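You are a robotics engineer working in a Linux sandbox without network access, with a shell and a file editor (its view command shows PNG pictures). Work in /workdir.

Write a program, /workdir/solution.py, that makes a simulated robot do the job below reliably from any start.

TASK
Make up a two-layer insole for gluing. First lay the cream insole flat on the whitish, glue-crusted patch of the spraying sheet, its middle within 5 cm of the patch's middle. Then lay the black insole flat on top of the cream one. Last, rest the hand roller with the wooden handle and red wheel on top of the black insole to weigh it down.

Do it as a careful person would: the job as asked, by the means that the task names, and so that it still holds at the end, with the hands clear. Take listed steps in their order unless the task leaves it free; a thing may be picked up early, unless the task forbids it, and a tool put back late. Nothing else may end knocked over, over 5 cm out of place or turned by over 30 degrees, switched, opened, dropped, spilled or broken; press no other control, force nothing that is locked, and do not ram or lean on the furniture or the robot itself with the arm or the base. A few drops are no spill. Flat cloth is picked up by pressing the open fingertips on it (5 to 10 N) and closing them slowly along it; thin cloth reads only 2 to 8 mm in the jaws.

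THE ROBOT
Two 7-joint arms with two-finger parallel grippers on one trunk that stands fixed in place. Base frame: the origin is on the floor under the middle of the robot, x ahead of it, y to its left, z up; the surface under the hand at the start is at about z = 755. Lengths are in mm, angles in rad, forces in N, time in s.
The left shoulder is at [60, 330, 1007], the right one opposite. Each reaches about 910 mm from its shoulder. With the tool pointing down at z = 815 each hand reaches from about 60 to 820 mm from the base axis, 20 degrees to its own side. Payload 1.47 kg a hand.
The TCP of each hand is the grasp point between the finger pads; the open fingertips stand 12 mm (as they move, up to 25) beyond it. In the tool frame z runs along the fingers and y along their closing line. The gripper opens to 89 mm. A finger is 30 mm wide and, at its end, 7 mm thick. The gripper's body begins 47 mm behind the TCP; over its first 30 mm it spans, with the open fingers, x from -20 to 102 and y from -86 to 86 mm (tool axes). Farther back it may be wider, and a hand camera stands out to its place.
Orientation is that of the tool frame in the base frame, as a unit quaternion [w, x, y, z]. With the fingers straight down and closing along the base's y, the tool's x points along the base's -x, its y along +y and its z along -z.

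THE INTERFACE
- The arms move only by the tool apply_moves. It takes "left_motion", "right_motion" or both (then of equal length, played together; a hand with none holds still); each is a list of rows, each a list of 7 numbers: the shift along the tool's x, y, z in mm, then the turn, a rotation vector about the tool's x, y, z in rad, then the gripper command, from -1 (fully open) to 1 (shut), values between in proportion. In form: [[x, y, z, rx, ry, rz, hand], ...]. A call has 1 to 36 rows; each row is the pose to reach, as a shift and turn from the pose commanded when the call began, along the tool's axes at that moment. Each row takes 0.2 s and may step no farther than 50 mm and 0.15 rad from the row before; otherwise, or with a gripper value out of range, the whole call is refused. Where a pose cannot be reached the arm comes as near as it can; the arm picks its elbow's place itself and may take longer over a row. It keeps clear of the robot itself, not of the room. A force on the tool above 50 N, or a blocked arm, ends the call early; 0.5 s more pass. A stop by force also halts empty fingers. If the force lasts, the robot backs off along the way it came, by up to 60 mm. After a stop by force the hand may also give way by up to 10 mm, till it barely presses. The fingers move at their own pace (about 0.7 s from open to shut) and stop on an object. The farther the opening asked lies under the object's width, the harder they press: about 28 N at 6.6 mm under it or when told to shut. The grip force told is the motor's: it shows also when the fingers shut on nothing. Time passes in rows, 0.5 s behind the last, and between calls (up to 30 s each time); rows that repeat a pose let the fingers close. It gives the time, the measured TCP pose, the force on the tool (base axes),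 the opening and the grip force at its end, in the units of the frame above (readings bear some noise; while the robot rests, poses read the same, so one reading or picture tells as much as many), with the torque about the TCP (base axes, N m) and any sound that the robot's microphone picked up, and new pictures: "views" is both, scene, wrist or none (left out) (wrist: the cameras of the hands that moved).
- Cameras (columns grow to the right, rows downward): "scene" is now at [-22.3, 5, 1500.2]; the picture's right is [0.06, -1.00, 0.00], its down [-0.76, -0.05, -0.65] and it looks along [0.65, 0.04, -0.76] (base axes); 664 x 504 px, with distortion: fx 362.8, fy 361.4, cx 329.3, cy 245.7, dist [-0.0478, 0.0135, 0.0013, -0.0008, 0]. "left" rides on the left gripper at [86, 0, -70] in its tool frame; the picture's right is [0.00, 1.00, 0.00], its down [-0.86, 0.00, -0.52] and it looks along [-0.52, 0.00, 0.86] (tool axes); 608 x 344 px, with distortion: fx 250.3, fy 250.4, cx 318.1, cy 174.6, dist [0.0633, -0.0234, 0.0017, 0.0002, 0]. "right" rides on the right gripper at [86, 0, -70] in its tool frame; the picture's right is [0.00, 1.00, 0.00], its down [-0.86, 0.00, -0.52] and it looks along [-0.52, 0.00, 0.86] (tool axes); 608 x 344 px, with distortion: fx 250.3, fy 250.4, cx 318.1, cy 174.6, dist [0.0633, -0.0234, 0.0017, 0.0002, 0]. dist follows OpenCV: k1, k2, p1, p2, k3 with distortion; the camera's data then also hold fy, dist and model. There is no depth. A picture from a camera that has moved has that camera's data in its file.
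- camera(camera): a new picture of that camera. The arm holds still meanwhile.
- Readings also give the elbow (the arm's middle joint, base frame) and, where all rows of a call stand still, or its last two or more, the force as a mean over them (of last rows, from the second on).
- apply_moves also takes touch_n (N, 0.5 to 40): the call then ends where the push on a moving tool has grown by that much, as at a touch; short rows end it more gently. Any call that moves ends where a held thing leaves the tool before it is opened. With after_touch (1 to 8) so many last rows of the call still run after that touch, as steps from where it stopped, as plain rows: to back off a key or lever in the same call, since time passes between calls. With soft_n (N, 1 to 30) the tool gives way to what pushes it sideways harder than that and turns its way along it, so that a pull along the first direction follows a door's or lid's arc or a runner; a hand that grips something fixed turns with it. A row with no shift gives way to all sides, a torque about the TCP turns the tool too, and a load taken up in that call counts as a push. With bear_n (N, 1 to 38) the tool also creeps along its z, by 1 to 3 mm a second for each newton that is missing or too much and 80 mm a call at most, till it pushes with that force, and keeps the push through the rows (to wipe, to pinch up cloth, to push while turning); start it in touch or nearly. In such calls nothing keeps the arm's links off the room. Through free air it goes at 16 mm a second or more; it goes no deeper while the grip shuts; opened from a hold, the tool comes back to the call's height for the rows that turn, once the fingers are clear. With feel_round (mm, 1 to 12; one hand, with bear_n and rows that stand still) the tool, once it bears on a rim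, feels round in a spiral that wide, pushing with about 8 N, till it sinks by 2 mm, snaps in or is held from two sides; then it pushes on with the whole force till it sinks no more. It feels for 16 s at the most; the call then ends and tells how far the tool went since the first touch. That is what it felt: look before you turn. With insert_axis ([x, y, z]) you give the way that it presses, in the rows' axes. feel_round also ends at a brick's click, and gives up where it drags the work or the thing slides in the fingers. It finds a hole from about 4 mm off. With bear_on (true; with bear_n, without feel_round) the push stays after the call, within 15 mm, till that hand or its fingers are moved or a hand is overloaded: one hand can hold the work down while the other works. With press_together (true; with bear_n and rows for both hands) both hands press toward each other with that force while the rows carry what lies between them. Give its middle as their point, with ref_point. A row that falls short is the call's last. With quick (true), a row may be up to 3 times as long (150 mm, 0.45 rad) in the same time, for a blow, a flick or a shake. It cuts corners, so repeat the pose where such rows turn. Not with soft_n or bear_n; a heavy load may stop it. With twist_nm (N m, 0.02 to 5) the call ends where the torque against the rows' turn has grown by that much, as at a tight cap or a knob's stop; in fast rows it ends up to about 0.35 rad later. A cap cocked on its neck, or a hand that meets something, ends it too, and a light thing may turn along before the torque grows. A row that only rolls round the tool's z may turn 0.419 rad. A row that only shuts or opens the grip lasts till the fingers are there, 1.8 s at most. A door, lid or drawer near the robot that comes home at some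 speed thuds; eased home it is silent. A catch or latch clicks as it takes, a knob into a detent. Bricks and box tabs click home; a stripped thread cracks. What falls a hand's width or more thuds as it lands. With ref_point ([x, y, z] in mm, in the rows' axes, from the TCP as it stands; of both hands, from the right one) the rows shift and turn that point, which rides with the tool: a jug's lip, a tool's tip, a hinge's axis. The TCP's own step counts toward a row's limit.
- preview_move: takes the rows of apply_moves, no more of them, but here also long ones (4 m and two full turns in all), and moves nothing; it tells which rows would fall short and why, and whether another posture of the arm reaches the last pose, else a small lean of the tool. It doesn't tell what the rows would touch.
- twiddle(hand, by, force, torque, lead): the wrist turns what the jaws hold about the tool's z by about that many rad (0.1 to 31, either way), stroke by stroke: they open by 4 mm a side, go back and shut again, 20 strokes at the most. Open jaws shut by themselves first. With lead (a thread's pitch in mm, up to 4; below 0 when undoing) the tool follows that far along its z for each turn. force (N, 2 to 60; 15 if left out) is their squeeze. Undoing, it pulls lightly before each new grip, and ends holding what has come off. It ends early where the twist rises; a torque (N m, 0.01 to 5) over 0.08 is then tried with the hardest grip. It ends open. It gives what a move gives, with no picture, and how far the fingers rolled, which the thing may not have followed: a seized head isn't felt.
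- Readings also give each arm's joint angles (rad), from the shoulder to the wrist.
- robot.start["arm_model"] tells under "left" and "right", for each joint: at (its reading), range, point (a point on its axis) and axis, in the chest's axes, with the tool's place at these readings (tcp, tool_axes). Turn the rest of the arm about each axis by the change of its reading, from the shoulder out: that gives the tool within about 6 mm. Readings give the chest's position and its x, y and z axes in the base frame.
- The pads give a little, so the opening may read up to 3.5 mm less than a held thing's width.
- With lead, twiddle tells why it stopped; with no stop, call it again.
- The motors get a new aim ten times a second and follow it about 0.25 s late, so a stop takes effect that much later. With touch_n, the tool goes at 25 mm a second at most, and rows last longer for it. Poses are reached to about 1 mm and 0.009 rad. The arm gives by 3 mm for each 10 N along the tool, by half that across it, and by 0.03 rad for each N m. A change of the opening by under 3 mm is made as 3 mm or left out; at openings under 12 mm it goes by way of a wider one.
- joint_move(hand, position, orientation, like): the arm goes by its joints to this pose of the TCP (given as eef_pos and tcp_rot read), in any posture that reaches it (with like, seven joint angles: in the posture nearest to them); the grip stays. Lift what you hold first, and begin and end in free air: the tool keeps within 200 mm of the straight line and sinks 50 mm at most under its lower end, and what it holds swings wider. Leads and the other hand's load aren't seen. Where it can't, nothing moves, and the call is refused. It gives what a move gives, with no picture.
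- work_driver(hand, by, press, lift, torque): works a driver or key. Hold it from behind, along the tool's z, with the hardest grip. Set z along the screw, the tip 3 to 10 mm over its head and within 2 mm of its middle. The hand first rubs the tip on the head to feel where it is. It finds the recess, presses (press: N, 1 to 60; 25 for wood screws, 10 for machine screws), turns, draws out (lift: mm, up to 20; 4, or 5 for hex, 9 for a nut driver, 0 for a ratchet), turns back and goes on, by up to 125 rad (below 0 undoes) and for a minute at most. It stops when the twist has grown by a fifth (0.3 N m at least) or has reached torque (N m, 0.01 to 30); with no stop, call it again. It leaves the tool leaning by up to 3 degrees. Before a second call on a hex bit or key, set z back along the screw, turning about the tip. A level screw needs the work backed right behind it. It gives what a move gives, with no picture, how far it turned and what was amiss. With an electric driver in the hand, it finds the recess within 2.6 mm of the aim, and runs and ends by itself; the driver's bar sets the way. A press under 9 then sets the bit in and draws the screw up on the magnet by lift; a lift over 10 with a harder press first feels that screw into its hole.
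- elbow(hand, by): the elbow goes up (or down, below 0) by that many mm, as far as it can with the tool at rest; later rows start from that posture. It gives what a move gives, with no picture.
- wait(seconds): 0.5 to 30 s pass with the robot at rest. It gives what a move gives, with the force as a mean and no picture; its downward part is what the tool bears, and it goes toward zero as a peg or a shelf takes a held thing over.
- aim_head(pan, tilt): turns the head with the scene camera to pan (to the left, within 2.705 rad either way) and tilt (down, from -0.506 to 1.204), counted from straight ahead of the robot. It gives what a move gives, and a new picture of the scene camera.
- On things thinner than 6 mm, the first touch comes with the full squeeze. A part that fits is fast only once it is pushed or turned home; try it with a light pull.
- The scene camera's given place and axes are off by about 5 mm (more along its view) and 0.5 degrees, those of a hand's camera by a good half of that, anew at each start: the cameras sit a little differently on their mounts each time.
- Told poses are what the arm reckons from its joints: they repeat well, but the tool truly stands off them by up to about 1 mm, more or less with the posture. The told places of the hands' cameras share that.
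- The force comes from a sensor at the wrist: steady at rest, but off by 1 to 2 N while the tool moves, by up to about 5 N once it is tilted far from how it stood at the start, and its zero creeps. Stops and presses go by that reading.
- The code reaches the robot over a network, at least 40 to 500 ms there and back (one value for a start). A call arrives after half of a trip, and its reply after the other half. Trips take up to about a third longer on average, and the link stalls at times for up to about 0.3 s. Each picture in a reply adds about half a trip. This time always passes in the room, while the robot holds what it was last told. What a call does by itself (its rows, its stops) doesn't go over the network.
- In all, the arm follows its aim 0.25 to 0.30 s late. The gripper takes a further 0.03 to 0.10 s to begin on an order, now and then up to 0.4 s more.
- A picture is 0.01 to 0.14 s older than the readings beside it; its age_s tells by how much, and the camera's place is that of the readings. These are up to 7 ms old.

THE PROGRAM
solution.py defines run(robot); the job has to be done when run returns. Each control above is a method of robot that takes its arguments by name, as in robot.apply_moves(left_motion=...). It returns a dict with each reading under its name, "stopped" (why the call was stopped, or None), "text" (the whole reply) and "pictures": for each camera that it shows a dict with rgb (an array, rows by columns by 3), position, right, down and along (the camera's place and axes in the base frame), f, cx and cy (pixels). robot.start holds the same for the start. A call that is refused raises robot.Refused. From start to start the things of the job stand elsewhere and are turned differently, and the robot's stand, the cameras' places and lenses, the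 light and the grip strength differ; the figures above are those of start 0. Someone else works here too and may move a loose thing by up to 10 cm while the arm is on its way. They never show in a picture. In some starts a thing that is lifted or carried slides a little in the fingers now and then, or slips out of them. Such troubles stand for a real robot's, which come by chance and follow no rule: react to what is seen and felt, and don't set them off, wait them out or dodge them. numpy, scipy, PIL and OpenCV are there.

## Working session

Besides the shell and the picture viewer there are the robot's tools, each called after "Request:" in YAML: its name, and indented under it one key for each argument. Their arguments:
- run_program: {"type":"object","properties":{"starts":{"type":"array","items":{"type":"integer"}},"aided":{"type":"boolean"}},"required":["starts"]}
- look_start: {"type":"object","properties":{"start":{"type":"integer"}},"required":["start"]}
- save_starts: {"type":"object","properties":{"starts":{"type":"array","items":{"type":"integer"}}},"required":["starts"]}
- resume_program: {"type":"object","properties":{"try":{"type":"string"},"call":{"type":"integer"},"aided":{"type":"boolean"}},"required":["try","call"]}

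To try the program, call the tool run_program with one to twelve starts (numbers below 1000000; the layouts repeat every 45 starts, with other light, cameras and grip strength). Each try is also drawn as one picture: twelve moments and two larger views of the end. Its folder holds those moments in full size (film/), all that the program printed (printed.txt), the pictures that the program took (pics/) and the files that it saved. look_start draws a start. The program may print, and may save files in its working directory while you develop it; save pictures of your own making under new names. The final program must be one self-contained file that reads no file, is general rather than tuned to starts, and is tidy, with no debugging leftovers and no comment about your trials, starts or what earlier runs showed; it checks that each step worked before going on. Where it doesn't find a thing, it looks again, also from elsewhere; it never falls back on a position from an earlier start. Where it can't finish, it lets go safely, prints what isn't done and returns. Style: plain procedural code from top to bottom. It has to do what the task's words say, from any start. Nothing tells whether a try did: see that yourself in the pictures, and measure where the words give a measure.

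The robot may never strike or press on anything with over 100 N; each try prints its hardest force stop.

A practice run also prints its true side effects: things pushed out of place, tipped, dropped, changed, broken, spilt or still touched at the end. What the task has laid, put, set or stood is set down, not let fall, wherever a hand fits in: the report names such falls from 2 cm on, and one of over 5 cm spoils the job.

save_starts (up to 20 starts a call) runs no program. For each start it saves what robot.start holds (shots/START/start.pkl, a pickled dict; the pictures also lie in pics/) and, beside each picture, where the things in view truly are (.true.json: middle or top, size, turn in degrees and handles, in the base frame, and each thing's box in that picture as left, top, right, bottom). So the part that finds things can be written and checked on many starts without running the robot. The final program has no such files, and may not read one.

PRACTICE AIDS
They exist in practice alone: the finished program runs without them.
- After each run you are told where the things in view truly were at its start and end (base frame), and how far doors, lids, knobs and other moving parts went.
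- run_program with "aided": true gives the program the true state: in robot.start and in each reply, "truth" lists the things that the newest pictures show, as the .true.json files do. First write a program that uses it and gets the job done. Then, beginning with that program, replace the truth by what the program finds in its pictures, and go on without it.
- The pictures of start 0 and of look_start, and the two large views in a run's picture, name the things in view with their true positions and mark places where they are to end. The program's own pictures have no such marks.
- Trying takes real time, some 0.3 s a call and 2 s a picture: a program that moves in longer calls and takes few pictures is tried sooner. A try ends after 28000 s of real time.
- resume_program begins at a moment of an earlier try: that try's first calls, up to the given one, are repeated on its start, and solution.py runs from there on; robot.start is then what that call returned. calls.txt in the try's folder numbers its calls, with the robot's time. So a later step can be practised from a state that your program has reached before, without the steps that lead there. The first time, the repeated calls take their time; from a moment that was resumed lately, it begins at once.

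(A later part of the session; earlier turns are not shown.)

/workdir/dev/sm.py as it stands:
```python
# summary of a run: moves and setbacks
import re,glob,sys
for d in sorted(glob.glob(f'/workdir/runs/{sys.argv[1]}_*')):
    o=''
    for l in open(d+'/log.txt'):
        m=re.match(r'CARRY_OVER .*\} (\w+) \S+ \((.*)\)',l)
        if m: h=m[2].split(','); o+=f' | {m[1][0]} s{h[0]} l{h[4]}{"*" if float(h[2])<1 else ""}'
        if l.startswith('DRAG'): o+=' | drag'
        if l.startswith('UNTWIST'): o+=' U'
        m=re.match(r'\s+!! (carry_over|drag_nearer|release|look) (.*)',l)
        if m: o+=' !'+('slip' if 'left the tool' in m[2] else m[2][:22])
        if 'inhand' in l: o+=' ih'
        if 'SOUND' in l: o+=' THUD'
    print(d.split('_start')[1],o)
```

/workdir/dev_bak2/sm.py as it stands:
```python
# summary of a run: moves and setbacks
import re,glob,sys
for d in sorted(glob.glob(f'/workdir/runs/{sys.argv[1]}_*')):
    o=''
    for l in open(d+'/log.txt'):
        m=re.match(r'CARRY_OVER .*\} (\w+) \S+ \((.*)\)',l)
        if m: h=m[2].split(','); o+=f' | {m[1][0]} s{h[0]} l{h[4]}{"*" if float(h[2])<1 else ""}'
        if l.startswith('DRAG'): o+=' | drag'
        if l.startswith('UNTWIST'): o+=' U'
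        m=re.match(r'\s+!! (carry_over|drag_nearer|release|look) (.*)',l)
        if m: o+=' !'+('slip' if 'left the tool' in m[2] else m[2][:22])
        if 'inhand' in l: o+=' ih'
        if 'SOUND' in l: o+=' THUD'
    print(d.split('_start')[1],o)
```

Request:
run_program:
  starts: [61,58,65,47,49,50,51,55,56,57]
  aided: true

```text
start 61: the program ran to its end; ended at 250 s after 100 calls; force stops 0; side effects: none; picture: runs/014_start61/film.png
truly, at the start (base frame, mm): medium foam insole middle [696.0, 276.0, 755.0], turned -179.0 degrees; spraying sheet top [785.0, 85.0, 755.0], turned -90.0 degrees; large black foam insole middle [831.0, 453.0, 758.0], turned -72.0 degrees; hand roller middle [368.0, 160.0, 763.0], turned 26.0 degrees; glue flow knob middle [527.0, -11.0, 765.0], turned to 360.0 degrees (shut 0.0, open 360.0); spray width knob middle [527.0, 12.0, 765.0], turned to 180.0 degrees (shut 0.0, open 180.0); glue spray gun middle [618.0, -28.0, 771.0], turned 21.0 degrees; spray gun trigger middle [624.0, -26.0, 771.0], turned to -0.0 degrees (shut 0.0, open 16.0); roller wheel middle [438.0, 193.0, 769.0], turned to -0.0 degrees (shut 0.0, open 360.0); crumpled film scrap middle [718.0, -159.0, 755.0]; rubber band middle [784.0, -78.0, 756.0], turned -75.0 degrees; rubber band middle [827.0, -81.0, 756.0], turned -75.0 degrees; yellow glue hose middle [769.0, -356.0, 901.0]
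truly, at the end (base frame, mm): spraying sheet top [785.0, 85.0, 755.0], turned -90.0 degrees; large black foam insole middle [776.0, 99.0, 759.0], turned 164.0 degrees; hand roller middle [792.0, 88.0, 774.0], turned 160.0 degrees; roller wheel middle [719.0, 115.0, 780.0], turned to 0.3 degrees (shut 0.0, open 360.0); spray gun trigger middle [624.0, -26.0, 771.0], turned to -0.0 degrees (shut 0.0, open 16.0); glue spray gun middle [618.0, -28.0, 771.0], turned 21.0 degrees; rubber band middle [784.0, -78.0, 756.0], turned -75.0 degrees; spray width knob middle [527.0, 12.0, 765.0], turned to 180.0 degrees (shut 0.0, open 180.0); rubber band middle [827.0, -81.0, 756.0], turned -75.0 degrees; glue flow knob middle [527.0, -11.0, 765.0], turned to 360.0 degrees (shut 0.0, open 360.0); crumpled film scrap middle [718.0, -159.0, 755.0]; blue air hose middle [591.0, -549.0, 797.0]; spray can middle [1121.0, 83.0, 835.0], turned -102.0 degrees; small bottle middle [1122.0, 134.0, 813.0], turned -90.0 degrees; dusty bag of rags middle [1085.0, -41.0, 794.0], turned -98.0 degrees; blue crate lid middle [658.0, -395.0, 757.0], turned -90.0 degrees
truly, parts that move: glue flow knob turns from 0 (shut) to 360 (open) degrees: 360 at the start, 360 to 360 on the way, 360 at the end; spray width knob turns from 0 (shut) to 180 (open) degrees: 180 at the start, 180 to 180 on the way, 180 at the end; spray gun trigger turns from 0 (shut) to 16 (open) degrees: -0 at the start, -0 to -0 on the way, -0 at the end; roller wheel turns from 0 (shut) to 360 (open) degrees: -0 at the start, -0.3 to 0.3 on the way, 0.3 at the end; extractor fan blades turns from 0 (shut) to 360 (open) degrees: 0 at the start, 0 to 0 on the way, 0 at the end
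Done: the cream insole lies on the patch, the black one on it, the roller on top.

start 58: the program ran to its end; ended at 285 s after 148 calls; force stops 0; side effects: none; picture: runs/014_start58/film.png
truly, at the start (base frame, mm): medium foam insole middle [746.0, 226.0, 755.0], turned -179.0 degrees; spraying sheet top [835.0, 35.0, 755.0], turned -90.0 degrees; large black foam insole middle [749.0, 512.0, 758.0], turned 78.0 degrees; hand roller middle [410.0, -6.0, 763.0], turned 49.0 degrees; roller wheel middle [461.0, 52.0, 769.0], turned to -0.0 degrees (shut 0.0, open 360.0); spray width knob middle [577.0, -39.0, 765.0], turned to 180.0 degrees (shut 0.0, open 180.0); glue flow knob middle [577.0, -61.0, 765.0], turned to 360.0 degrees (shut 0.0, open 360.0); glue spray gun middle [668.0, -78.0, 771.0], turned 21.0 degrees; spray gun trigger middle [674.0, -76.0, 771.0], turned to -0.0 degrees (shut 0.0, open 16.0)
truly, at the end (base frame, mm): medium foam insole middle [820.0, 56.0, 756.0], turned 162.0 degrees; spraying sheet top [835.0, 35.0, 755.0], turned -90.0 degrees; large black foam insole middle [821.0, 56.0, 759.0], turned 161.0 degrees; hand roller middle [785.0, 69.0, 774.0], turned 159.0 degrees; roller wheel middle [713.0, 97.0, 780.0], turned to -114.4 degrees (shut 0.0, open 360.0); spray width knob middle [577.0, -39.0, 765.0], turned to 180.0 degrees (shut 0.0, open 180.0); glue spray gun middle [668.0, -78.0, 771.0], turned 21.0 degrees; spray gun trigger middle [674.0, -76.0, 771.0], turned to -0.0 degrees (shut 0.0, open 16.0); glue flow knob middle [577.0, -61.0, 765.0], turned to 360.0 degrees (shut 0.0, open 360.0); rubber band middle [834.0, -128.0, 756.0], turned -75.0 degrees; crumpled film scrap middle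 [768.0, -209.0, 755.0]; blue air hose middle [641.0, -599.0, 797.0]
truly, parts that move: roller wheel turns from 0 (shut) to 360 (open) degrees: -0 at the start, -118.5 to -0 on the way, -114.4 at the end; spray width knob turns from 0 (shut) to 180 (open) degrees: 180 at the start, 180 to 180 on the way, 180 at the end; glue flow knob turns from 0 (shut) to 360 (open) degrees: 360 at the start, 360 to 360 on the way, 360 at the end; spray gun trigger turns from 0 (shut) to 16 (open) degrees: -0 at the start, -0 to -0 on the way, -0 at the end
Setback with the roller: it is not where it was seen
Setback with the roller: stopped in row 4 (left hand): the held thing left the tool; the commanded pose is now the measured one
Setback with the roller: the hand fell short of its pose
Could not rise: the hand fell short of its pose
Done: the cream insole lies on the patch, the black one on it, the roller on top.

start 65: the program ran to its end; ended at 256 s after 122 calls; force stops 0; side effects: none; picture: runs/014_start65/film.png
truly, at the start (base frame, mm): medium foam insole middle [696.0, 326.0, 755.0], turned -179.0 degrees; spraying sheet top [785.0, 135.0, 755.0], turned -90.0 degrees; large black foam insole middle [640.0, 526.0, 758.0], turned -64.0 degrees; hand roller middle [271.0, 228.0, 763.0], turned 83.0 degrees; glue flow knob middle [527.0, 39.0, 765.0], turned to 360.0 degrees (shut 0.0, open 360.0); spray width knob middle [527.0, 62.0, 765.0], turned to 180.0 degrees (shut 0.0, open 180.0); glue spray gun middle [618.0, 22.0, 771.0], turned 21.0 degrees; spray gun trigger middle [624.0, 24.0, 771.0], turned to -0.0 degrees (shut 0.0, open 16.0); roller wheel middle [282.0, 305.0, 769.0], turned to -0.0 degrees (shut 0.0, open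 360.0); crumpled film scrap middle [718.0, -109.0, 755.0]; rubber band middle [784.0, -28.0, 756.0], turned -75.0 degrees
truly, at the end (base frame, mm): medium foam insole middle [777.0, 149.0, 756.0], turned 166.0 degrees; spraying sheet top [785.0, 135.0, 755.0], turned -90.0 degrees; large black foam insole middle [789.0, 148.0, 759.0], turned 166.0 degrees; hand roller middle [791.0, 144.0, 774.0], turned 165.0 degrees; roller wheel middle [716.0, 165.0, 780.0], turned to 16.6 degrees (shut 0.0, open 360.0); spray gun trigger middle [624.0, 24.0, 771.0], turned to -0.0 degrees (shut 0.0, open 16.0); glue spray gun middle [618.0, 22.0, 771.0], turned 21.0 degrees; rubber band middle [784.0, -28.0, 756.0], turned -75.0 degrees; rubber band middle [827.0, -31.0, 756.0], turned -75.0 degrees; spray width knob middle [527.0, 62.0, 765.0], turned to 180.0 degrees (shut 0.0, open 180.0); glue flow knob middle [527.0, 39.0, 765.0], turned to 360.0 degrees (shut 0.0, open 360.0); crumpled film scrap middle [718.0, -109.0, 755.0]; blue air hose middle [591.0, -499.0, 797.0]; lid middle [1122.0, 184.0, 866.0], turned -90.0 degrees; spray can middle [1121.0, 133.0, 835.0], turned -102.0 degrees; small bottle middle [1122.0, 184.0, 813.0], turned -90.0 degrees
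truly, parts that move: glue flow knob turns from 0 (shut) to 360 (open) degrees: 360 at the start, 360 to 360 on the way, 360 at the end; spray width knob turns from 0 (shut) to 180 (open) degrees: 180 at the start, 180 to 180 on the way, 180 at the end; spray gun trigger turns from 0 (shut) to 16 (open) degrees: -0 at the start, -0 to -0 on the way, -0 at the end; roller wheel turns from 0 (shut) to 360 (open) degrees: -0 at the start, -0 to 16.6 on the way, 16.6 at the end; extractor fan blades turns from 0 (shut) to 360 (open) degrees: 0 at the start, 0 to 0 on the way, 0 at the end
Setback with the black insole: stopped in row 8 (left hand): the held thing left the tool; the commanded pose is now the measured one
Done: the cream insole lies on the patch, the black one on it, the roller on top.

start 47: the program ran to its end; ended at 443 s after 238 calls; force stops 0; side effects: none; picture: runs/014_start47/film.png
truly, at the start (base frame, mm): medium foam insole middle [696.0, 276.0, 755.0], turned -179.0 degrees; spraying sheet top [785.0, 85.0, 755.0], turned -90.0 degrees; large black foam insole middle [794.0, 425.0, 758.0], turned 30.0 degrees; hand roller middle [417.0, 253.0, 763.0], turned -51.0 degrees; spray width knob middle [527.0, 12.0, 765.0], turned to 180.0 degrees (shut 0.0, open 180.0); glue flow knob middle [527.0, -11.0, 765.0], turned to 360.0 degrees (shut 0.0, open 360.0); roller wheel middle [465.0, 192.0, 769.0], turned to -0.0 degrees (shut 0.0, open 360.0); glue spray gun middle [618.0, -28.0, 771.0], turned 21.0 degrees; spray gun trigger middle [624.0, -26.0, 771.0], turned to -0.0 degrees (shut 0.0, open 16.0); crumpled film scrap middle [718.0, -159.0, 755.0]; rubber band middle [784.0, -78.0, 756.0], turned -75.0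 degrees
truly, at the end (base frame, mm): medium foam insole middle [762.0, 116.0, 756.0], turned 157.0 degrees; spraying sheet top [785.0, 85.0, 755.0], turned -90.0 degrees; large black foam insole middle [773.0, 103.0, 759.0], turned 163.0 degrees; hand roller middle [787.0, 93.0, 774.0], turned 161.0 degrees; roller wheel middle [714.0, 119.0, 780.0], turned to -41.6 degrees (shut 0.0, open 360.0); spray gun trigger middle [624.0, -26.0, 771.0], turned to -0.0 degrees (shut 0.0, open 16.0); glue spray gun middle [618.0, -28.0, 771.0], turned 21.0 degrees; rubber band middle [784.0, -78.0, 756.0], turned -75.0 degrees; spray width knob middle [527.0, 12.0, 765.0], turned to 180.0 degrees (shut 0.0, open 180.0); rubber band middle [827.0, -81.0, 756.0], turned -75.0 degrees; glue flow knob middle [527.0, -11.0, 765.0], turned to 360.0 degrees (shut 0.0, open 360.0); crumpled film scrap middle [718.0, -159.0, 755.0]; blue air hose middle [591.0, -549.0, 797.0]; spray can middle [1121.0, 83.0, 835.0], turned -102.0 degrees; dusty bag of rags middle [1085.0, -41.0, 794.0], turned -98.0 degrees; blue crate lid middle [658.0, -395.0, 757.0], turned -90.0 degrees
truly, parts that move: spray width knob turns from 0 (shut) to 180 (open) degrees: 180 at the start, 180 to 180 on the way, 180 at the end; glue flow knob turns from 0 (shut) to 360 (open) degrees: 360 at the start, 360 to 360 on the way, 360 at the end; roller wheel turns from 0 (shut) to 360 (open) degrees: -0 at the start, -43.7 to 0.2 on the way, -41.6 at the end; spray gun trigger turns from 0 (shut) to 16 (open) degrees: -0 at the start, -0 to -0 on the way, -0 at the end
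Setback with the cream insole: stopped in row 10 (left hand): the held thing left the tool; the commanded pose is now the measured one
Setback with the black insole: stopped in row 13 (left hand): the held thing left the tool; the commanded pose is now the measured one
Setback with the black insole: stopped in row 24 (left hand): the held thing left the tool; the commanded pose is now the measured one
Setback with the roller: stopped in row 3 (left hand): the held thing left the tool; the commanded pose is now the measured one
Done: the cream insole lies on the patch, the black one on it, the roller on top.

start 49: the program ran to its end; ended at 198 s after 86 calls; force stops 0; side effects: none; picture: runs/014_start49/film.png
truly, at the start (base frame, mm): medium foam insole middle [696.0, 226.0, 755.0], turned -179.0 degrees; spraying sheet top [785.0, 35.0, 755.0], turned -90.0 degrees; large black foam insole middle [746.0, 438.0, 758.0], turned -84.0 degrees; hand roller middle [301.0, -81.0, 763.0], turned 31.0 degrees; spray width knob middle [527.0, -38.0, 765.0], turned to 180.0 degrees (shut 0.0, open 180.0); glue flow knob middle [527.0, -61.0, 765.0], turned to 360.0 degrees (shut 0.0, open 360.0); roller wheel middle [368.0, -42.0, 769.0], turned to -0.0 degrees (shut 0.0, open 360.0); glue spray gun middle [618.0, -77.0, 771.0], turned 21.0 degrees; spray gun trigger middle [624.0, -76.0, 771.0], turned to -0.0 degrees (shut 0.0, open 16.0); crumpled film scrap middle [718.0, -209.0, 755.0]; rubber band middle [784.0, -128.0, 756.0], turned -75.0 degrees
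truly, at the end (base frame, mm): medium foam insole middle [780.0, 58.0, 756.0], turned 162.0 degrees; spraying sheet top [785.0, 35.0, 755.0], turned -90.0 degrees; large black foam insole middle [782.0, 64.0, 759.0], turned 161.0 degrees; hand roller middle [797.0, 58.0, 774.0], turned 159.0 degrees; roller wheel middle [725.0, 87.0, 780.0], turned to -2.6 degrees (shut 0.0, open 360.0); spray gun trigger middle [624.0, -76.0, 771.0], turned to -0.0 degrees (shut 0.0, open 16.0); glue spray gun middle [618.0, -77.0, 771.0], turned 21.0 degrees; rubber band middle [784.0, -128.0, 756.0], turned -75.0 degrees; rubber band middle [827.0, -131.0, 756.0], turned -75.0 degrees; spray width knob middle [527.0, -38.0, 765.0], turned to 180.0 degrees (shut 0.0, open 180.0); glue flow knob middle [527.0, -61.0, 765.0], turned to 360.0 degrees (shut 0.0, open 360.0); crumpled film scrap middle [718.0, -209.0, 755.0]; spray can button middle [1121.0, 33.0, 924.0], slid to -0.0 (shut 0.0, open 3.0); blue air hose middle [591.0, -599.0, 797.0]; spray can middle [1121.0, 33.0, 835.0], turned -102.0 degrees; small bottle middle [1122.0, 84.0, 813.0], turned -90.0 degrees
truly, parts that move: spray width knob turns from 0 (shut) to 180 (open) degrees: 180 at the start, 180 to 180 on the way, 180 at the end; glue flow knob turns from 0 (shut) to 360 (open) degrees: 360 at the start, 360 to 360 on the way, 360 at the end; roller wheel turns from 0 (shut) to 360 (open) degrees: -0 at the start, -2.6 to -0 on the way, -2.6 at the end; spray gun trigger turns from 0 (shut) to 16 (open) degrees: -0 at the start, -0 to -0 on the way, -0 at the end; spray can button slides from 0 (shut) to 3 (open) mm: -0 at the start, -0 to -0 on the way, -0 at the end
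Done: the cream insole lies on the patch, the black one on it, the roller on top.

start 50: the program ran to its end; ended at 206 s after 90 calls; force stops 0; side effects: none; picture: runs/014_start50/film.png
truly, at the start (base frame, mm): medium foam insole middle [696.0, 276.0, 755.0], turned -179.0 degrees; spraying sheet top [785.0, 85.0, 755.0], turned -90.0 degrees; large black foam insole middle [561.0, 496.0, 758.0], turned 73.0 degrees; hand roller middle [295.0, 175.0, 763.0], turned -38.0 degrees; glue flow knob middle [527.0, -11.0, 765.0], turned to 360.0 degrees (shut 0.0, open 360.0); spray width knob middle [527.0, 12.0, 765.0], turned to 180.0 degrees (shut 0.0, open 180.0); glue spray gun middle [618.0, -28.0, 771.0], turned 21.0 degrees; spray gun trigger middle [624.0, -26.0, 771.0], turned to -0.0 degrees (shut 0.0, open 16.0); roller wheel middle [355.0, 127.0, 769.0], turned to -0.0 degrees (shut 0.0, open 360.0); crumpled film scrap middle [718.0, -159.0, 755.0]; rubber band middle [784.0, -78.0, 756.0], turned -75.0 degrees; rubber band middle [827.0, -81.0, 756.0], turned -75.0 degrees
truly, at the end (base frame, mm): spraying sheet top [785.0, 85.0, 755.0], turned -90.0 degrees; large black foam insole middle [774.0, 96.0, 759.0], turned 164.0 degrees; hand roller middle [781.0, 88.0, 774.0], turned 163.0 degrees; roller wheel middle [708.0, 111.0, 779.0], turned to -117.2 degrees (shut 0.0, open 360.0); spray gun trigger middle [624.0, -26.0, 771.0], turned to -0.0 degrees (shut 0.0, open 16.0); glue spray gun middle [618.0, -28.0, 771.0], turned 21.0 degrees; rubber band middle [784.0, -78.0, 756.0], turned -75.0 degrees; spray width knob middle [527.0, 12.0, 765.0], turned to 180.0 degrees (shut 0.0, open 180.0); glue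 flow knob middle [527.0, -11.0, 765.0], turned to 360.0 degrees (shut 0.0, open 360.0); rubber band middle [827.0, -81.0, 756.0], turned -75.0 degrees; crumpled film scrap middle [718.0, -159.0, 755.0]; blue air hose middle [591.0, -549.0, 797.0]; spray can middle [1121.0, 83.0, 835.0], turned -102.0 degrees; dusty bag of rags middle [1085.0, -41.0, 794.0], turned -98.0 degrees; blue crate lid middle [658.0, -395.0, 757.0], turned -90.0 degrees; woven sack of foam blanks middle [708.0, -391.0, 824.0], turned -89.0 degrees
truly, parts that move: glue flow knob turns from 0 (shut) to 360 (open) degrees: 360 at the start, 360 to 360 on the way, 360 at the end; spray width knob turns from 0 (shut) to 180 (open) degrees: 180 at the start, 180 to 180 on the way, 180 at the end; spray gun trigger turns from 0 (shut) to 16 (open) degrees: -0 at the start, -0 to -0 on the way, -0 at the end; roller wheel turns from 0 (shut) to 360 (open) degrees: -0 at the start, -118.4 to -0 on the way, -117.2 at the end
Setback with the roller: it is not where it was seen
Done: the cream insole lies on the patch, the black one on it, the roller on top.

start 51: the program ran to its end; ended at 862 s after 296 calls; force stops 0; side effects: none; picture: runs/014_start51/film.png
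truly, at the start (base frame, mm): medium foam insole middle [696.0, 326.0, 755.0], turned -179.0 degrees; spraying sheet top [785.0, 135.0, 755.0], turned -90.0 degrees; large black foam insole middle [807.0, 519.0, 758.0], turned -152.0 degrees; hand roller middle [441.0, 292.0, 763.0], turned -88.0 degrees; glue flow knob middle [527.0, 39.0, 765.0], turned to 360.0 degrees (shut 0.0, open 360.0); spray width knob middle [527.0, 62.0, 765.0], turned to 180.0 degrees (shut 0.0, open 180.0); glue spray gun middle [618.0, 22.0, 771.0], turned 21.0 degrees; spray gun trigger middle [624.0, 24.0, 771.0], turned to -0.0 degrees (shut 0.0, open 16.0); roller wheel middle [443.0, 215.0, 769.0], turned to -0.0 degrees (shut 0.0, open 360.0); crumpled film scrap middle [718.0, -109.0, 755.0]; rubber band middle [784.0, -28.0, 756.0], turned -75.0 degrees
truly, at the end (base frame, mm): medium foam insole middle [944.0, 105.0, 756.0], turned 175.0 degrees; spraying sheet top [785.0, 135.0, 755.0], turned -90.0 degrees; large black foam insole middle [960.0, 101.0, 759.0], turned 175.0 degrees; hand roller middle [787.0, 132.0, 772.0], turned 164.0 degrees; glue flow knob middle [527.0, 39.0, 765.0], turned to 360.0 degrees (shut 0.0, open 360.0); spray width knob middle [527.0, 62.0, 765.0], turned to 180.0 degrees (shut 0.0, open 180.0); glue spray gun middle [618.0, 22.0, 771.0], turned 21.0 degrees; spray gun trigger middle [624.0, 24.0, 771.0], turned to -0.0 degrees (shut 0.0, open 16.0); roller wheel middle [713.0, 155.0, 774.0], turned to 1.3 degrees (shut 0.0, open 360.0); crumpled film scrap middle [718.0, -109.0, 755.0]; rubber band middle [784.0, -28.0, 756.0], turned -75.0 degrees; blue air hose middle [591.0, -499.0, 797.0]; yellow glue hose middle [769.0, -306.0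, 901.0]; woven sack of foam blanks middle [708.0, -341.0, 824.0], turned -89.0 degrees; blue crate lid middle [658.0, -345.0, 757.0], turned -90.0 degrees
truly, parts that move: glue flow knob turns from 0 (shut) to 360 (open) degrees: 360 at the start, 360 to 360 on the way, 360 at the end; spray width knob turns from 0 (shut) to 180 (open) degrees: 180 at the start, 180 to 180 on the way, 180 at the end; spray gun trigger turns from 0 (shut) to 16 (open) degrees: -0 at the start, -0 to -0 on the way, -0 at the end; roller wheel turns from 0 (shut) to 360 (open) degrees: -0 at the start, -1.6 to 1.3 on the way, 1.3 at the end
Setback with the black insole: the fingers hold nothing
Trouble: not found: cream
Trouble: not found: cream
Trouble: not found: cream
Trouble: not found: cream
Not done: the roller is not in its place.

start 55: the program ran to its end; ended at 328 s after 139 calls; force stops 0; side effects: none; picture: runs/014_start55/film.png
truly, at the start (base frame, mm): medium foam insole middle [696.0, 226.0, 755.0], turned -179.0 degrees; spraying sheet top [785.0, 35.0, 755.0], turned -90.0 degrees; large black foam insole middle [737.0, 554.0, 758.0], turned 49.0 degrees; hand roller middle [407.0, 77.0, 763.0], turned -122.0 degrees; spray width knob middle [527.0, -38.0, 765.0], turned to 180.0 degrees (shut 0.0, open 180.0); glue flow knob middle [527.0, -61.0, 765.0], turned to 360.0 degrees (shut 0.0, open 360.0); roller wheel middle [365.0, 12.0, 769.0], turned to -0.0 degrees (shut 0.0, open 360.0); glue spray gun middle [618.0, -77.0, 771.0], turned 21.0 degrees; spray gun trigger middle [624.0, -76.0, 771.0], turned to -0.0 degrees (shut 0.0, open 16.0); crumpled film scrap middle [718.0, -209.0, 755.0]; rubber band middle [784.0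, -128.0, 756.0], turned -75.0 degrees
truly, at the end (base frame, mm): medium foam insole middle [770.0, 52.0, 756.0], turned 159.0 degrees; spraying sheet top [785.0, 35.0, 755.0], turned -90.0 degrees; large black foam insole middle [771.0, 54.0, 759.0], turned 161.0 degrees; hand roller middle [788.0, 47.0, 774.0], turned 158.0 degrees; roller wheel middle [716.0, 76.0, 780.0], turned to -25.1 degrees (shut 0.0, open 360.0); spray gun trigger middle [624.0, -76.0, 771.0], turned to -0.0 degrees (shut 0.0, open 16.0); glue spray gun middle [618.0, -77.0, 771.0], turned 21.0 degrees; rubber band middle [784.0, -128.0, 756.0], turned -75.0 degrees; spray width knob middle [527.0, -38.0, 765.0], turned to 180.0 degrees (shut 0.0, open 180.0); rubber band middle [827.0, -131.0, 756.0], turned -75.0 degrees; glue flow knob middle [527.0, -61.0, 765.0], turned to 360.0 degrees (shut 0.0, open 360.0); crumpled film scrap middle [718.0, -209.0, 755.0]; blue air hose middle [591.0, -599.0, 797.0]; spray can middle [1121.0, 33.0, 835.0], turned -102.0 degrees; dusty bag of rags middle [1085.0, -91.0, 794.0], turned -98.0 degrees; blue crate lid middle [658.0, -445.0, 757.0], turned -90.0 degrees
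truly, parts that move: spray width knob turns from 0 (shut) to 180 (open) degrees: 180 at the start, 180 to 180 on the way, 180 at the end; glue flow knob turns from 0 (shut) to 360 (open) degrees: 360 at the start, 360 to 360 on the way, 360 at the end; roller wheel turns from 0 (shut) to 360 (open) degrees: -0 at the start, -27.1 to -0 on the way, -25.1 at the end; spray gun trigger turns from 0 (shut) to 16 (open) degrees: -0 at the start, -0 to -0 on the way, -0 at the end
Setback with the cream insole: stopped in row 7 (left hand): the held thing left the tool; the commanded pose is now the measured one
Setback with the roller: stopped in row 9 (left hand): the held thing left the tool; the commanded pose is now the measured one
Done: the cream insole lies on the patch, the black one on it, the roller on top.

start 56: the program ran to its end; ended at 193 s after 89 calls; force stops 0; side effects: none; picture: runs/014_start56/film.png
truly, at the start (base frame, mm): medium foam insole middle [696.0, 276.0, 755.0], turned -179.0 degrees; spraying sheet top [785.0, 85.0, 755.0], turned -90.0 degrees; large black foam insole middle [770.0, 445.0, 758.0], turned -150.0 degrees; hand roller middle [414.0, 232.0, 763.0], turned 88.0 degrees; glue flow knob middle [527.0, -11.0, 765.0], turned to 360.0 degrees (shut 0.0, open 360.0); spray width knob middle [527.0, 12.0, 765.0], turned to 180.0 degrees (shut 0.0, open 180.0); glue spray gun middle [618.0, -28.0, 771.0], turned 21.0 degrees; spray gun trigger middle [624.0, -26.0, 771.0], turned to -0.0 degrees (shut 0.0, open 16.0); roller wheel middle [417.0, 309.0, 769.0], turned to -0.0 degrees (shut 0.0, open 360.0); crumpled film scrap middle [718.0, -159.0, 755.0]; rubber band middle [784.0, -78.0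, 756.0], turned -75.0 degrees; rubber band middle [827.0, -81.0, 756.0], turned -75.0 degrees; yellow glue hose middle [769.0, -356.0, 901.0]; woven sack of foam blanks middle [708.0, -391.0, 824.0], turned -89.0 degrees
truly, at the end (base frame, mm): medium foam insole middle [776.0, 103.0, 756.0], turned 164.0 degrees; spraying sheet top [785.0, 85.0, 755.0], turned -90.0 degrees; large black foam insole middle [776.0, 102.0, 759.0], turned 164.0 degrees; hand roller middle [794.0, 92.0, 774.0], turned 162.0 degrees; roller wheel middle [721.0, 117.0, 780.0], turned to 1.0 degrees (shut 0.0, open 360.0); spray gun trigger middle [624.0, -26.0, 771.0], turned to -0.0 degrees (shut 0.0, open 16.0); glue spray gun middle [618.0, -28.0, 771.0], turned 21.0 degrees; rubber band middle [784.0, -78.0, 756.0], turned -75.0 degrees; spray width knob middle [527.0, 12.0, 765.0], turned to 180.0 degrees (shut 0.0, open 180.0); rubber band middle [827.0, -81.0, 756.0], turned -75.0 degrees; glue flow knob middle [527.0, -11.0, 765.0], turned to 360.0 degrees (shut 0.0, open 360.0); crumpled film scrap middle [718.0, -159.0, 755.0]; blue air hose middle [591.0, -549.0, 797.0]; spray can middle [1121.0, 83.0, 835.0], turned -102.0 degrees; small bottle middle [1122.0, 134.0, 813.0], turned -90.0 degrees; dusty bag of rags middle [1085.0, -41.0, 794.0], turned -98.0 degrees
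truly, parts that move: glue flow knob turns from 0 (shut) to 360 (open) degrees: 360 at the start, 360 to 360 on the way, 360 at the end; spray width knob turns from 0 (shut) to 180 (open) degrees: 180 at the start, 180 to 180 on the way, 180 at the end; spray gun trigger turns from 0 (shut) to 16 (open) degrees: -0 at the start, -0 to -0 on the way, -0 at the end; roller wheel turns from 0 (shut) to 360 (open) degrees: -0 at the start, -0.2 to 1 on the way, 1 at the end; extractor fan blades turns from 0 (shut) to 360 (open) degrees: 0 at the start, 0 to 0 on the way, 0 at the end
Setback with the black insole: it is not where it was seen
Done: the cream insole lies on the patch, the black one on it, the roller on top.

start 57: the program ran to its end; ended at 231 s after 117 calls; force stops 0; side effects: none; picture: runs/014_start57/film.png
truly, at the start (base frame, mm): medium foam insole middle [696.0, 276.0, 755.0], turned -179.0 degrees; spraying sheet top [785.0, 85.0, 755.0], turned -90.0 degrees; large black foam insole middle [857.0, 566.0, 758.0], turned -74.0 degrees; hand roller middle [429.0, 255.0, 763.0], turned 126.0 degrees; spray width knob middle [527.0, 12.0, 765.0], turned to 180.0 degrees (shut 0.0, open 180.0); glue flow knob middle [527.0, -11.0, 765.0], turned to 360.0 degrees (shut 0.0, open 360.0); glue spray gun middle [618.0, -28.0, 771.0], turned 21.0 degrees; roller wheel middle [384.0, 318.0, 769.0], turned to -0.0 degrees (shut 0.0, open 360.0); spray gun trigger middle [624.0, -26.0, 771.0], turned to -0.0 degrees (shut 0.0, open 16.0); crumpled film scrap middle [718.0, -159.0, 755.0]; rubber band middle [784.0, -78.0, 756.0], turned -75.0 degrees; rubber band middle [827.0, -81.0, 756.0], turned -75.0 degrees
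truly, at the end (base frame, mm): medium foam insole middle [774.0, 98.0, 756.0], turned 164.0 degrees; spraying sheet top [785.0, 85.0, 755.0], turned -90.0 degrees; large black foam insole middle [775.0, 104.0, 759.0], turned 162.0 degrees; hand roller middle [790.0, 93.0, 774.0], turned 159.0 degrees; roller wheel middle [718.0, 122.0, 780.0], turned to -5.1 degrees (shut 0.0, open 360.0); spray gun trigger middle [624.0, -26.0, 771.0], turned to -0.0 degrees (shut 0.0, open 16.0); glue spray gun middle [618.0, -28.0, 771.0], turned 21.0 degrees; rubber band middle [784.0, -78.0, 756.0], turned -75.0 degrees; spray width knob middle [527.0, 12.0, 765.0], turned to 180.0 degrees (shut 0.0, open 180.0); rubber band middle [827.0, -81.0, 756.0], turned -75.0 degrees; glue flow knob middle [527.0, -11.0, 765.0], turned to 360.0 degrees (shut 0.0, open 360.0); crumpled film scrap middle [718.0, -159.0, 755.0]; blue air hose middle [591.0, -549.0, 797.0]; spray can middle [1121.0, 83.0, 835.0], turned -102.0 degrees; small bottle middle [1122.0, 134.0, 813.0], turned -90.0 degrees; dusty bag of rags middle [1085.0, -41.0, 794.0], turned -98.0 degrees
truly, parts that move: spray width knob turns from 0 (shut) to 180 (open) degrees: 180 at the start, 180 to 180 on the way, 180 at the end; glue flow knob turns from 0 (shut) to 360 (open) degrees: 360 at the start, 360 to 360 on the way, 360 at the end; roller wheel turns from 0 (shut) to 360 (open) degrees: -0 at the start, -5.1 to -0 on the way, -5.1 at the end; spray gun trigger turns from 0 (shut) to 16 (open) degrees: -0 at the start, -0 to -0 on the way, -0 at the end; extractor fan blades turns from 0 (shut) to 360 (open) degrees: 0 at the start, 0 to 0 on the way, 0 at the end
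Setback with the black insole: stopped in row 9 (left hand): the held thing left the tool; the commanded pose is now the measured one
Done: the cream insole lies on the patch, the black one on it, the roller on top.
```

```bash
cd /workdir/dev; python sm.py 014; grep -n -E "CARRY_OVER|OPEN_STEP|!!" ../runs/014_start51/log.txt | cut -c1-200 | head -20
```

```text
47  U | c s-40.0 l0.50 !slip | c s-40.0 l0.50 ih | b s-43.0 l0.20* !slip | b s-43.0 l0.00 ih | b s-43.0 l0.50 !slip | b s-43.0 l0.62 ih | r s72.0 l0.20 !slip | r s72.0 l0.20 | r s72.0 l0.20 | b s-43.0 l0.74 ih | r s72.0 l0.20
49  U | c s-40.0 l0.85 ih | b s-43.0 l0.74 ih | r s72.0 l0.20 U
50  U | c s-40.0 l0.50 ih | b s-43.0 l0.50 ih | r s23.0 l0.00* !it is not where it was | r s72.0 l0.20
51  U | c s-40.0 l0.50 ih | b s-43.0 l0.62 !the fingers hold nothi | b s-43.0 l0.50 ih | r s72.0 l0.20
55  U | c s-40.0 l0.85 !slip | c s-40.0 l0.85 ih | b s-43.0 l0.00* ih | b s-43.0 l0.62 ih | r s72.0 l0.20 !slip | r s72.0 l0.20
56  U | c s-40.0 l0.50 ih | b s-43.0 l0.50 !it is not where it was | b s-43.0 l0.50 ih | r s72.0 l0.20
57  U | c s-40.0 l0.50 ih | drag | drag | b s-43.0 l0.50 !slip | b s-43.0 l0.62 ih | r s72.0 l0.20
58  U | c s-40.0 l0.85 ih | b s-43.0 l0.00 ih | b s-43.0 l0.85 ih | r s72.0 l0.20 !it is not where it was | r s72.0 l0.20 | r s72.0 l0.35 !slip | r s72.0 l0.50 !the hand fell short of !the hand fell short of U
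61  U | c s-40.0 l0.50 ih | drag | drag | b s-43.0 l0.62 ih | r s72.0 l0.20 U
65  U | c s-40.0 l0.50 ih | b s-43.0 l0.50 !slip | b s-43.0 l0.50 ih | r s12.0 l0.50* | r s72.0 l0.20
34:OPEN_STEP {roller:(438.2,289.9,4.76) black:(809.0,516.3,3.62) cream:(692.2,322.5,3.16)} {goal:(773.9,144.4,2.89) cream:(688.2,282.1) black:(644.1,566.0) roller:(466.5,224.3)}
35:CARRY_OVER  {roller:(438.2,289.9,4.76) black:(809.0,516.3,3.62) cream:(692.2,322.5,3.16)} cream (773.9,144.4,2.89) (-40.0,3.00,2.98,62.0,0.50)
74:OPEN_STEP {roller:(438.2,289.9,4.76) black:(809.0,516.3,3.62) cream:(774.1,141.4,2.90)} {goal:(773.9,144.4,2.89) cream:(688.2,282.1) black:(644.1,566.0) roller:(466.5,224.3)}
75:CARRY_OVER  {roller:(438.2,289.9,4.76) black:(809.0,516.3,3.62) cream:(774.1,141.4,2.90)} black (774.1,141.4,2.90) (-43.0,3.30,2.98,67.0,0.62)
99:  !! carry_over the fingers hold nothing
108:OPEN_STEP {roller:(438.2,289.9,4.76) black:(809.6,515.1,3.61) cream:(774.1,141.4,2.90)} {goal:(773.9,144.4,2.89) cream:(688.2,282.1) black:(644.1,566.0) roller:(466.5,224.3)}
109:CARRY_OVER  {roller:(438.2,289.9,4.76) black:(809.6,515.1,3.61) cream:(774.1,141.4,2.90)} black (774.1,141.4,2.90) (-43.0,3.30,2.98,67.0,0.50)
150:OPEN_STEP {roller:(438.2,289.9,4.76) black:(772.8,139.2,2.89) cream:(774.1,141.4,2.90)} {goal:(773.9,144.4,2.89) cream:(688.2,282.1) black:(644.1,566.0) roller:(466.5,224.3)}
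151:CARRY_OVER  {roller:(438.2,289.9,4.76) black:(772.8,139.2,2.89) cream:(774.1,141.4,2.90)} roller (786.0,130.6,2.83) (72.0,0.00,3.14,61.0,0.20)
```

View /workdir/runs/014_start51/film.png

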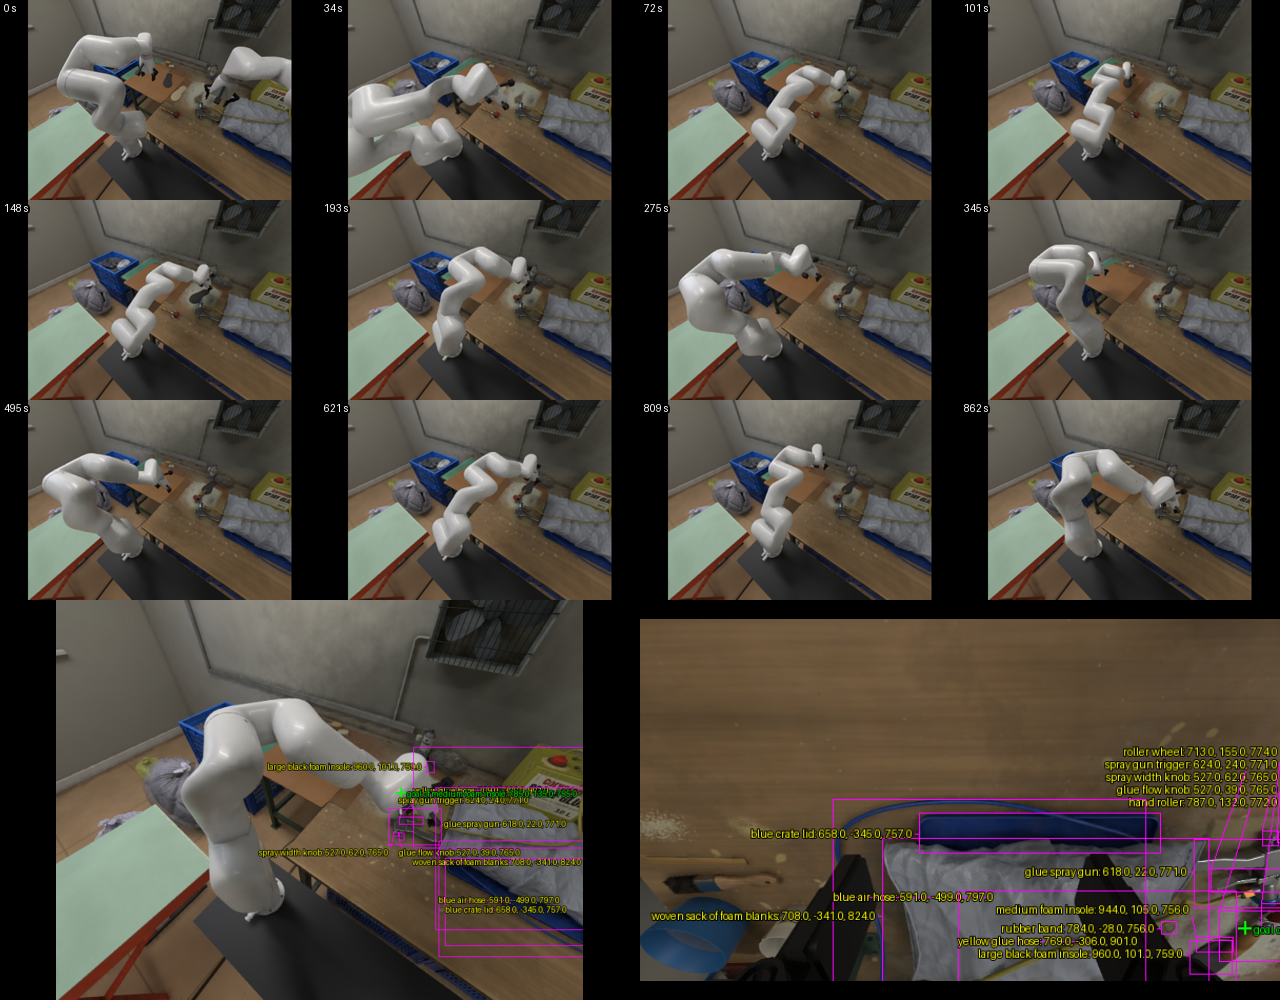

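```bash
cd /workdir/dev; sed -n '151,190p' ../runs/014_start51/log.txt | sed -E 's/\{.*\}//; s/ j\[.*\]//' | cut -c1-260; ls ../runs/014_start51/film
```

```text
CARRY_OVER   roller (786.0,130.6,2.83) (72.0,0.00,3.14,61.0,0.20)
    #80 apply n35 t158 [441.7, 230.4, 892.7] F[0.1, -0.4, 0.1] gap 88.7 0.1N  
    #81 apply n4 t160 [441.1, 230.0, 841.4] F[0.0, -0.2, -0.3] gap 81.9 0.1N  
    #82 PIC  | cream [774.0, 144.0, 756.0] 2.90 t0 [755.0, 758.0] | black [773.0, 142.0, 759.0] 2.88 t0 [758.0, 761.0] | roller [441.0, 292.0, 763.0] -1.54 t0 [750.0, 777.0]
   confirm roller -> (441.7,290.5,4.76) err (0.7,-1.5,0.5) q0.83 s0.87
    #83 apply n3 t161 [443.7, 230.0, 803.3] F[0.1, -0.1, -0.1] gap 81.9 0.0N  
    #84 PIC  | cream [774.0, 144.0, 756.0] 2.90 t0 [755.0, 758.0] | black [773.0, 142.0, 759.0] 2.88 t0 [758.0, 761.0] | roller [441.0, 292.0, 763.0] -1.54 t0 [750.0, 777.0]
   confirm roller -> (441.2,290.6,4.76) err (0.2,-1.4,0.7) q0.72 s0.82
    #85 apply n2 t162 [444.3, 230.8, 786.4] F[0.4, -0.6, 0.1] gap 81.9 0.1N  
    #86 apply n14 t165 [444.5, 229.1, 767.8] F[-0.2, -0.5, 0.9] gap 81.9 0.4N stopped in row 12 (left hand): the force on the tool changed by as muc 
   touch_down  -> 750.13  
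   feel_ground  -> 749.98  
    #87 apply n2 t166 [443.1, 230.3, 770.1] F[0.1, -0.2, -0.3] gap 81.9 0.0N  
    #88 PIC  | cream [774.0, 144.0, 756.0] 2.90 t0 [755.0, 758.0] | black [773.0, 142.0, 759.0] 2.88 t0 [758.0, 761.0] | roller [441.0, 292.0, 763.0] -1.54 t0 [750.0, 777.0]
   confirm roller -> (441.2,290.6,4.76) err (0.2,-1.4,0.5) q0.60 s0.78
    #89 apply n12 t170 [445.0, 229.4, 776.8] F[0.0, -0.2, -0.1] gap 58.5 23.6N  
   carry_height  -> 777.00  
    #90 apply n3 t171 [443.4, 229.7, 801.9] F[-0.1, 0.0, -1.9] gap 58.5 23.7N  
    #91 apply n27 t177 [431.3, 250.2, 800.2] F[0.1, -0.3, -1.9] gap 58.5 23.6N  
    #92 apply n21 t182 [727.4, 148.6, 800.7] F[0.1, 0.0, -1.2] gap 58.5 23.1N  
SET_DOWN  roller (786.0,130.6,2.83) (72.0,0.00,3.14,61.0,0.20)
    #93 apply n2 t183 [727.6, 150.1, 801.3] F[-0.3, -0.3, -1.6] gap 58.5 23.0N  
    #94 apply n19 t186 [727.9, 148.8, 782.2] F[0.1, -0.3, 0.2] gap 58.5 23.4N stopped in row 12 (left hand): the force on the tool changed by as muc 
   touch_down  -> 758.22  
RELEASE  (717.6,152.9,758.2,5.97,0.20,0.00) 77
    #95 apply n10 t189 [727.9, 149.5, 778.2] F[0.1, -0.3, -0.3] gap 77.2 0.0N  
    #96 apply n4 t190 [728.3, 149.6, 844.0] F[0.1, -0.3, 0.2] gap 77.2 0.0N  
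LOOK  (786.0,130.6,2.83) 300
    #97 apply n10 t193 [719.4, 150.1, 950.5] F[-0.1, -0.1, 0.1] gap 88.7 0.1N  
    #98 PIC  | cream [944.0, 105.0, 756.0] 3.05 t0 [755.0, 758.0] | black [960.0, 101.0, 759.0] 3.05 t0 [758.0, 761.0] | roller [787.0, 132.0, 772.0] 2.86 t2 [755.0, 789.0]
   confirm roller -> (786.2,130.6,2.86) err (-0.8,-1.4,-0.2) q0.83 s1.00
   confirm black -> None  q0.18 s1.00
   detect black -> None  
   confirm cream -> None  q0.31 s0.95
   detect cream -> None  
LOOK  (852.9,84.7) 400
    #99 apply n7 t197 [788.2, 105.3, 1049.5] F[0.3, -0.3, -0.2] gap 88.7 0.1N  
    #100 PIC  | cream [944.0, 105.0, 756.0] 3.05 t0 [755.0, 758.0] | black [960.0, 101.0, 759.0] 3.05 t0 [758.0, 761.0] | roller [787.0, 132.0, 772.0] 2.86 t2 [755.0, 789.0]
   confirm roller -> (785.3,129.9,2.85) err (-1.7,-2.1,-0.7) q0.84 s1.00
   detect black -> (959.2,97.1,3.05) err (-0.8,-3.9,-0.3) 
00_0s.png
01_34s.png
02_72s.png
03_101s.png
04_148s.png
05_193s.png
06_275s.png
07_345s.png
08_495s.png
09_621s.png
10_809s.png
11_862s.png
```

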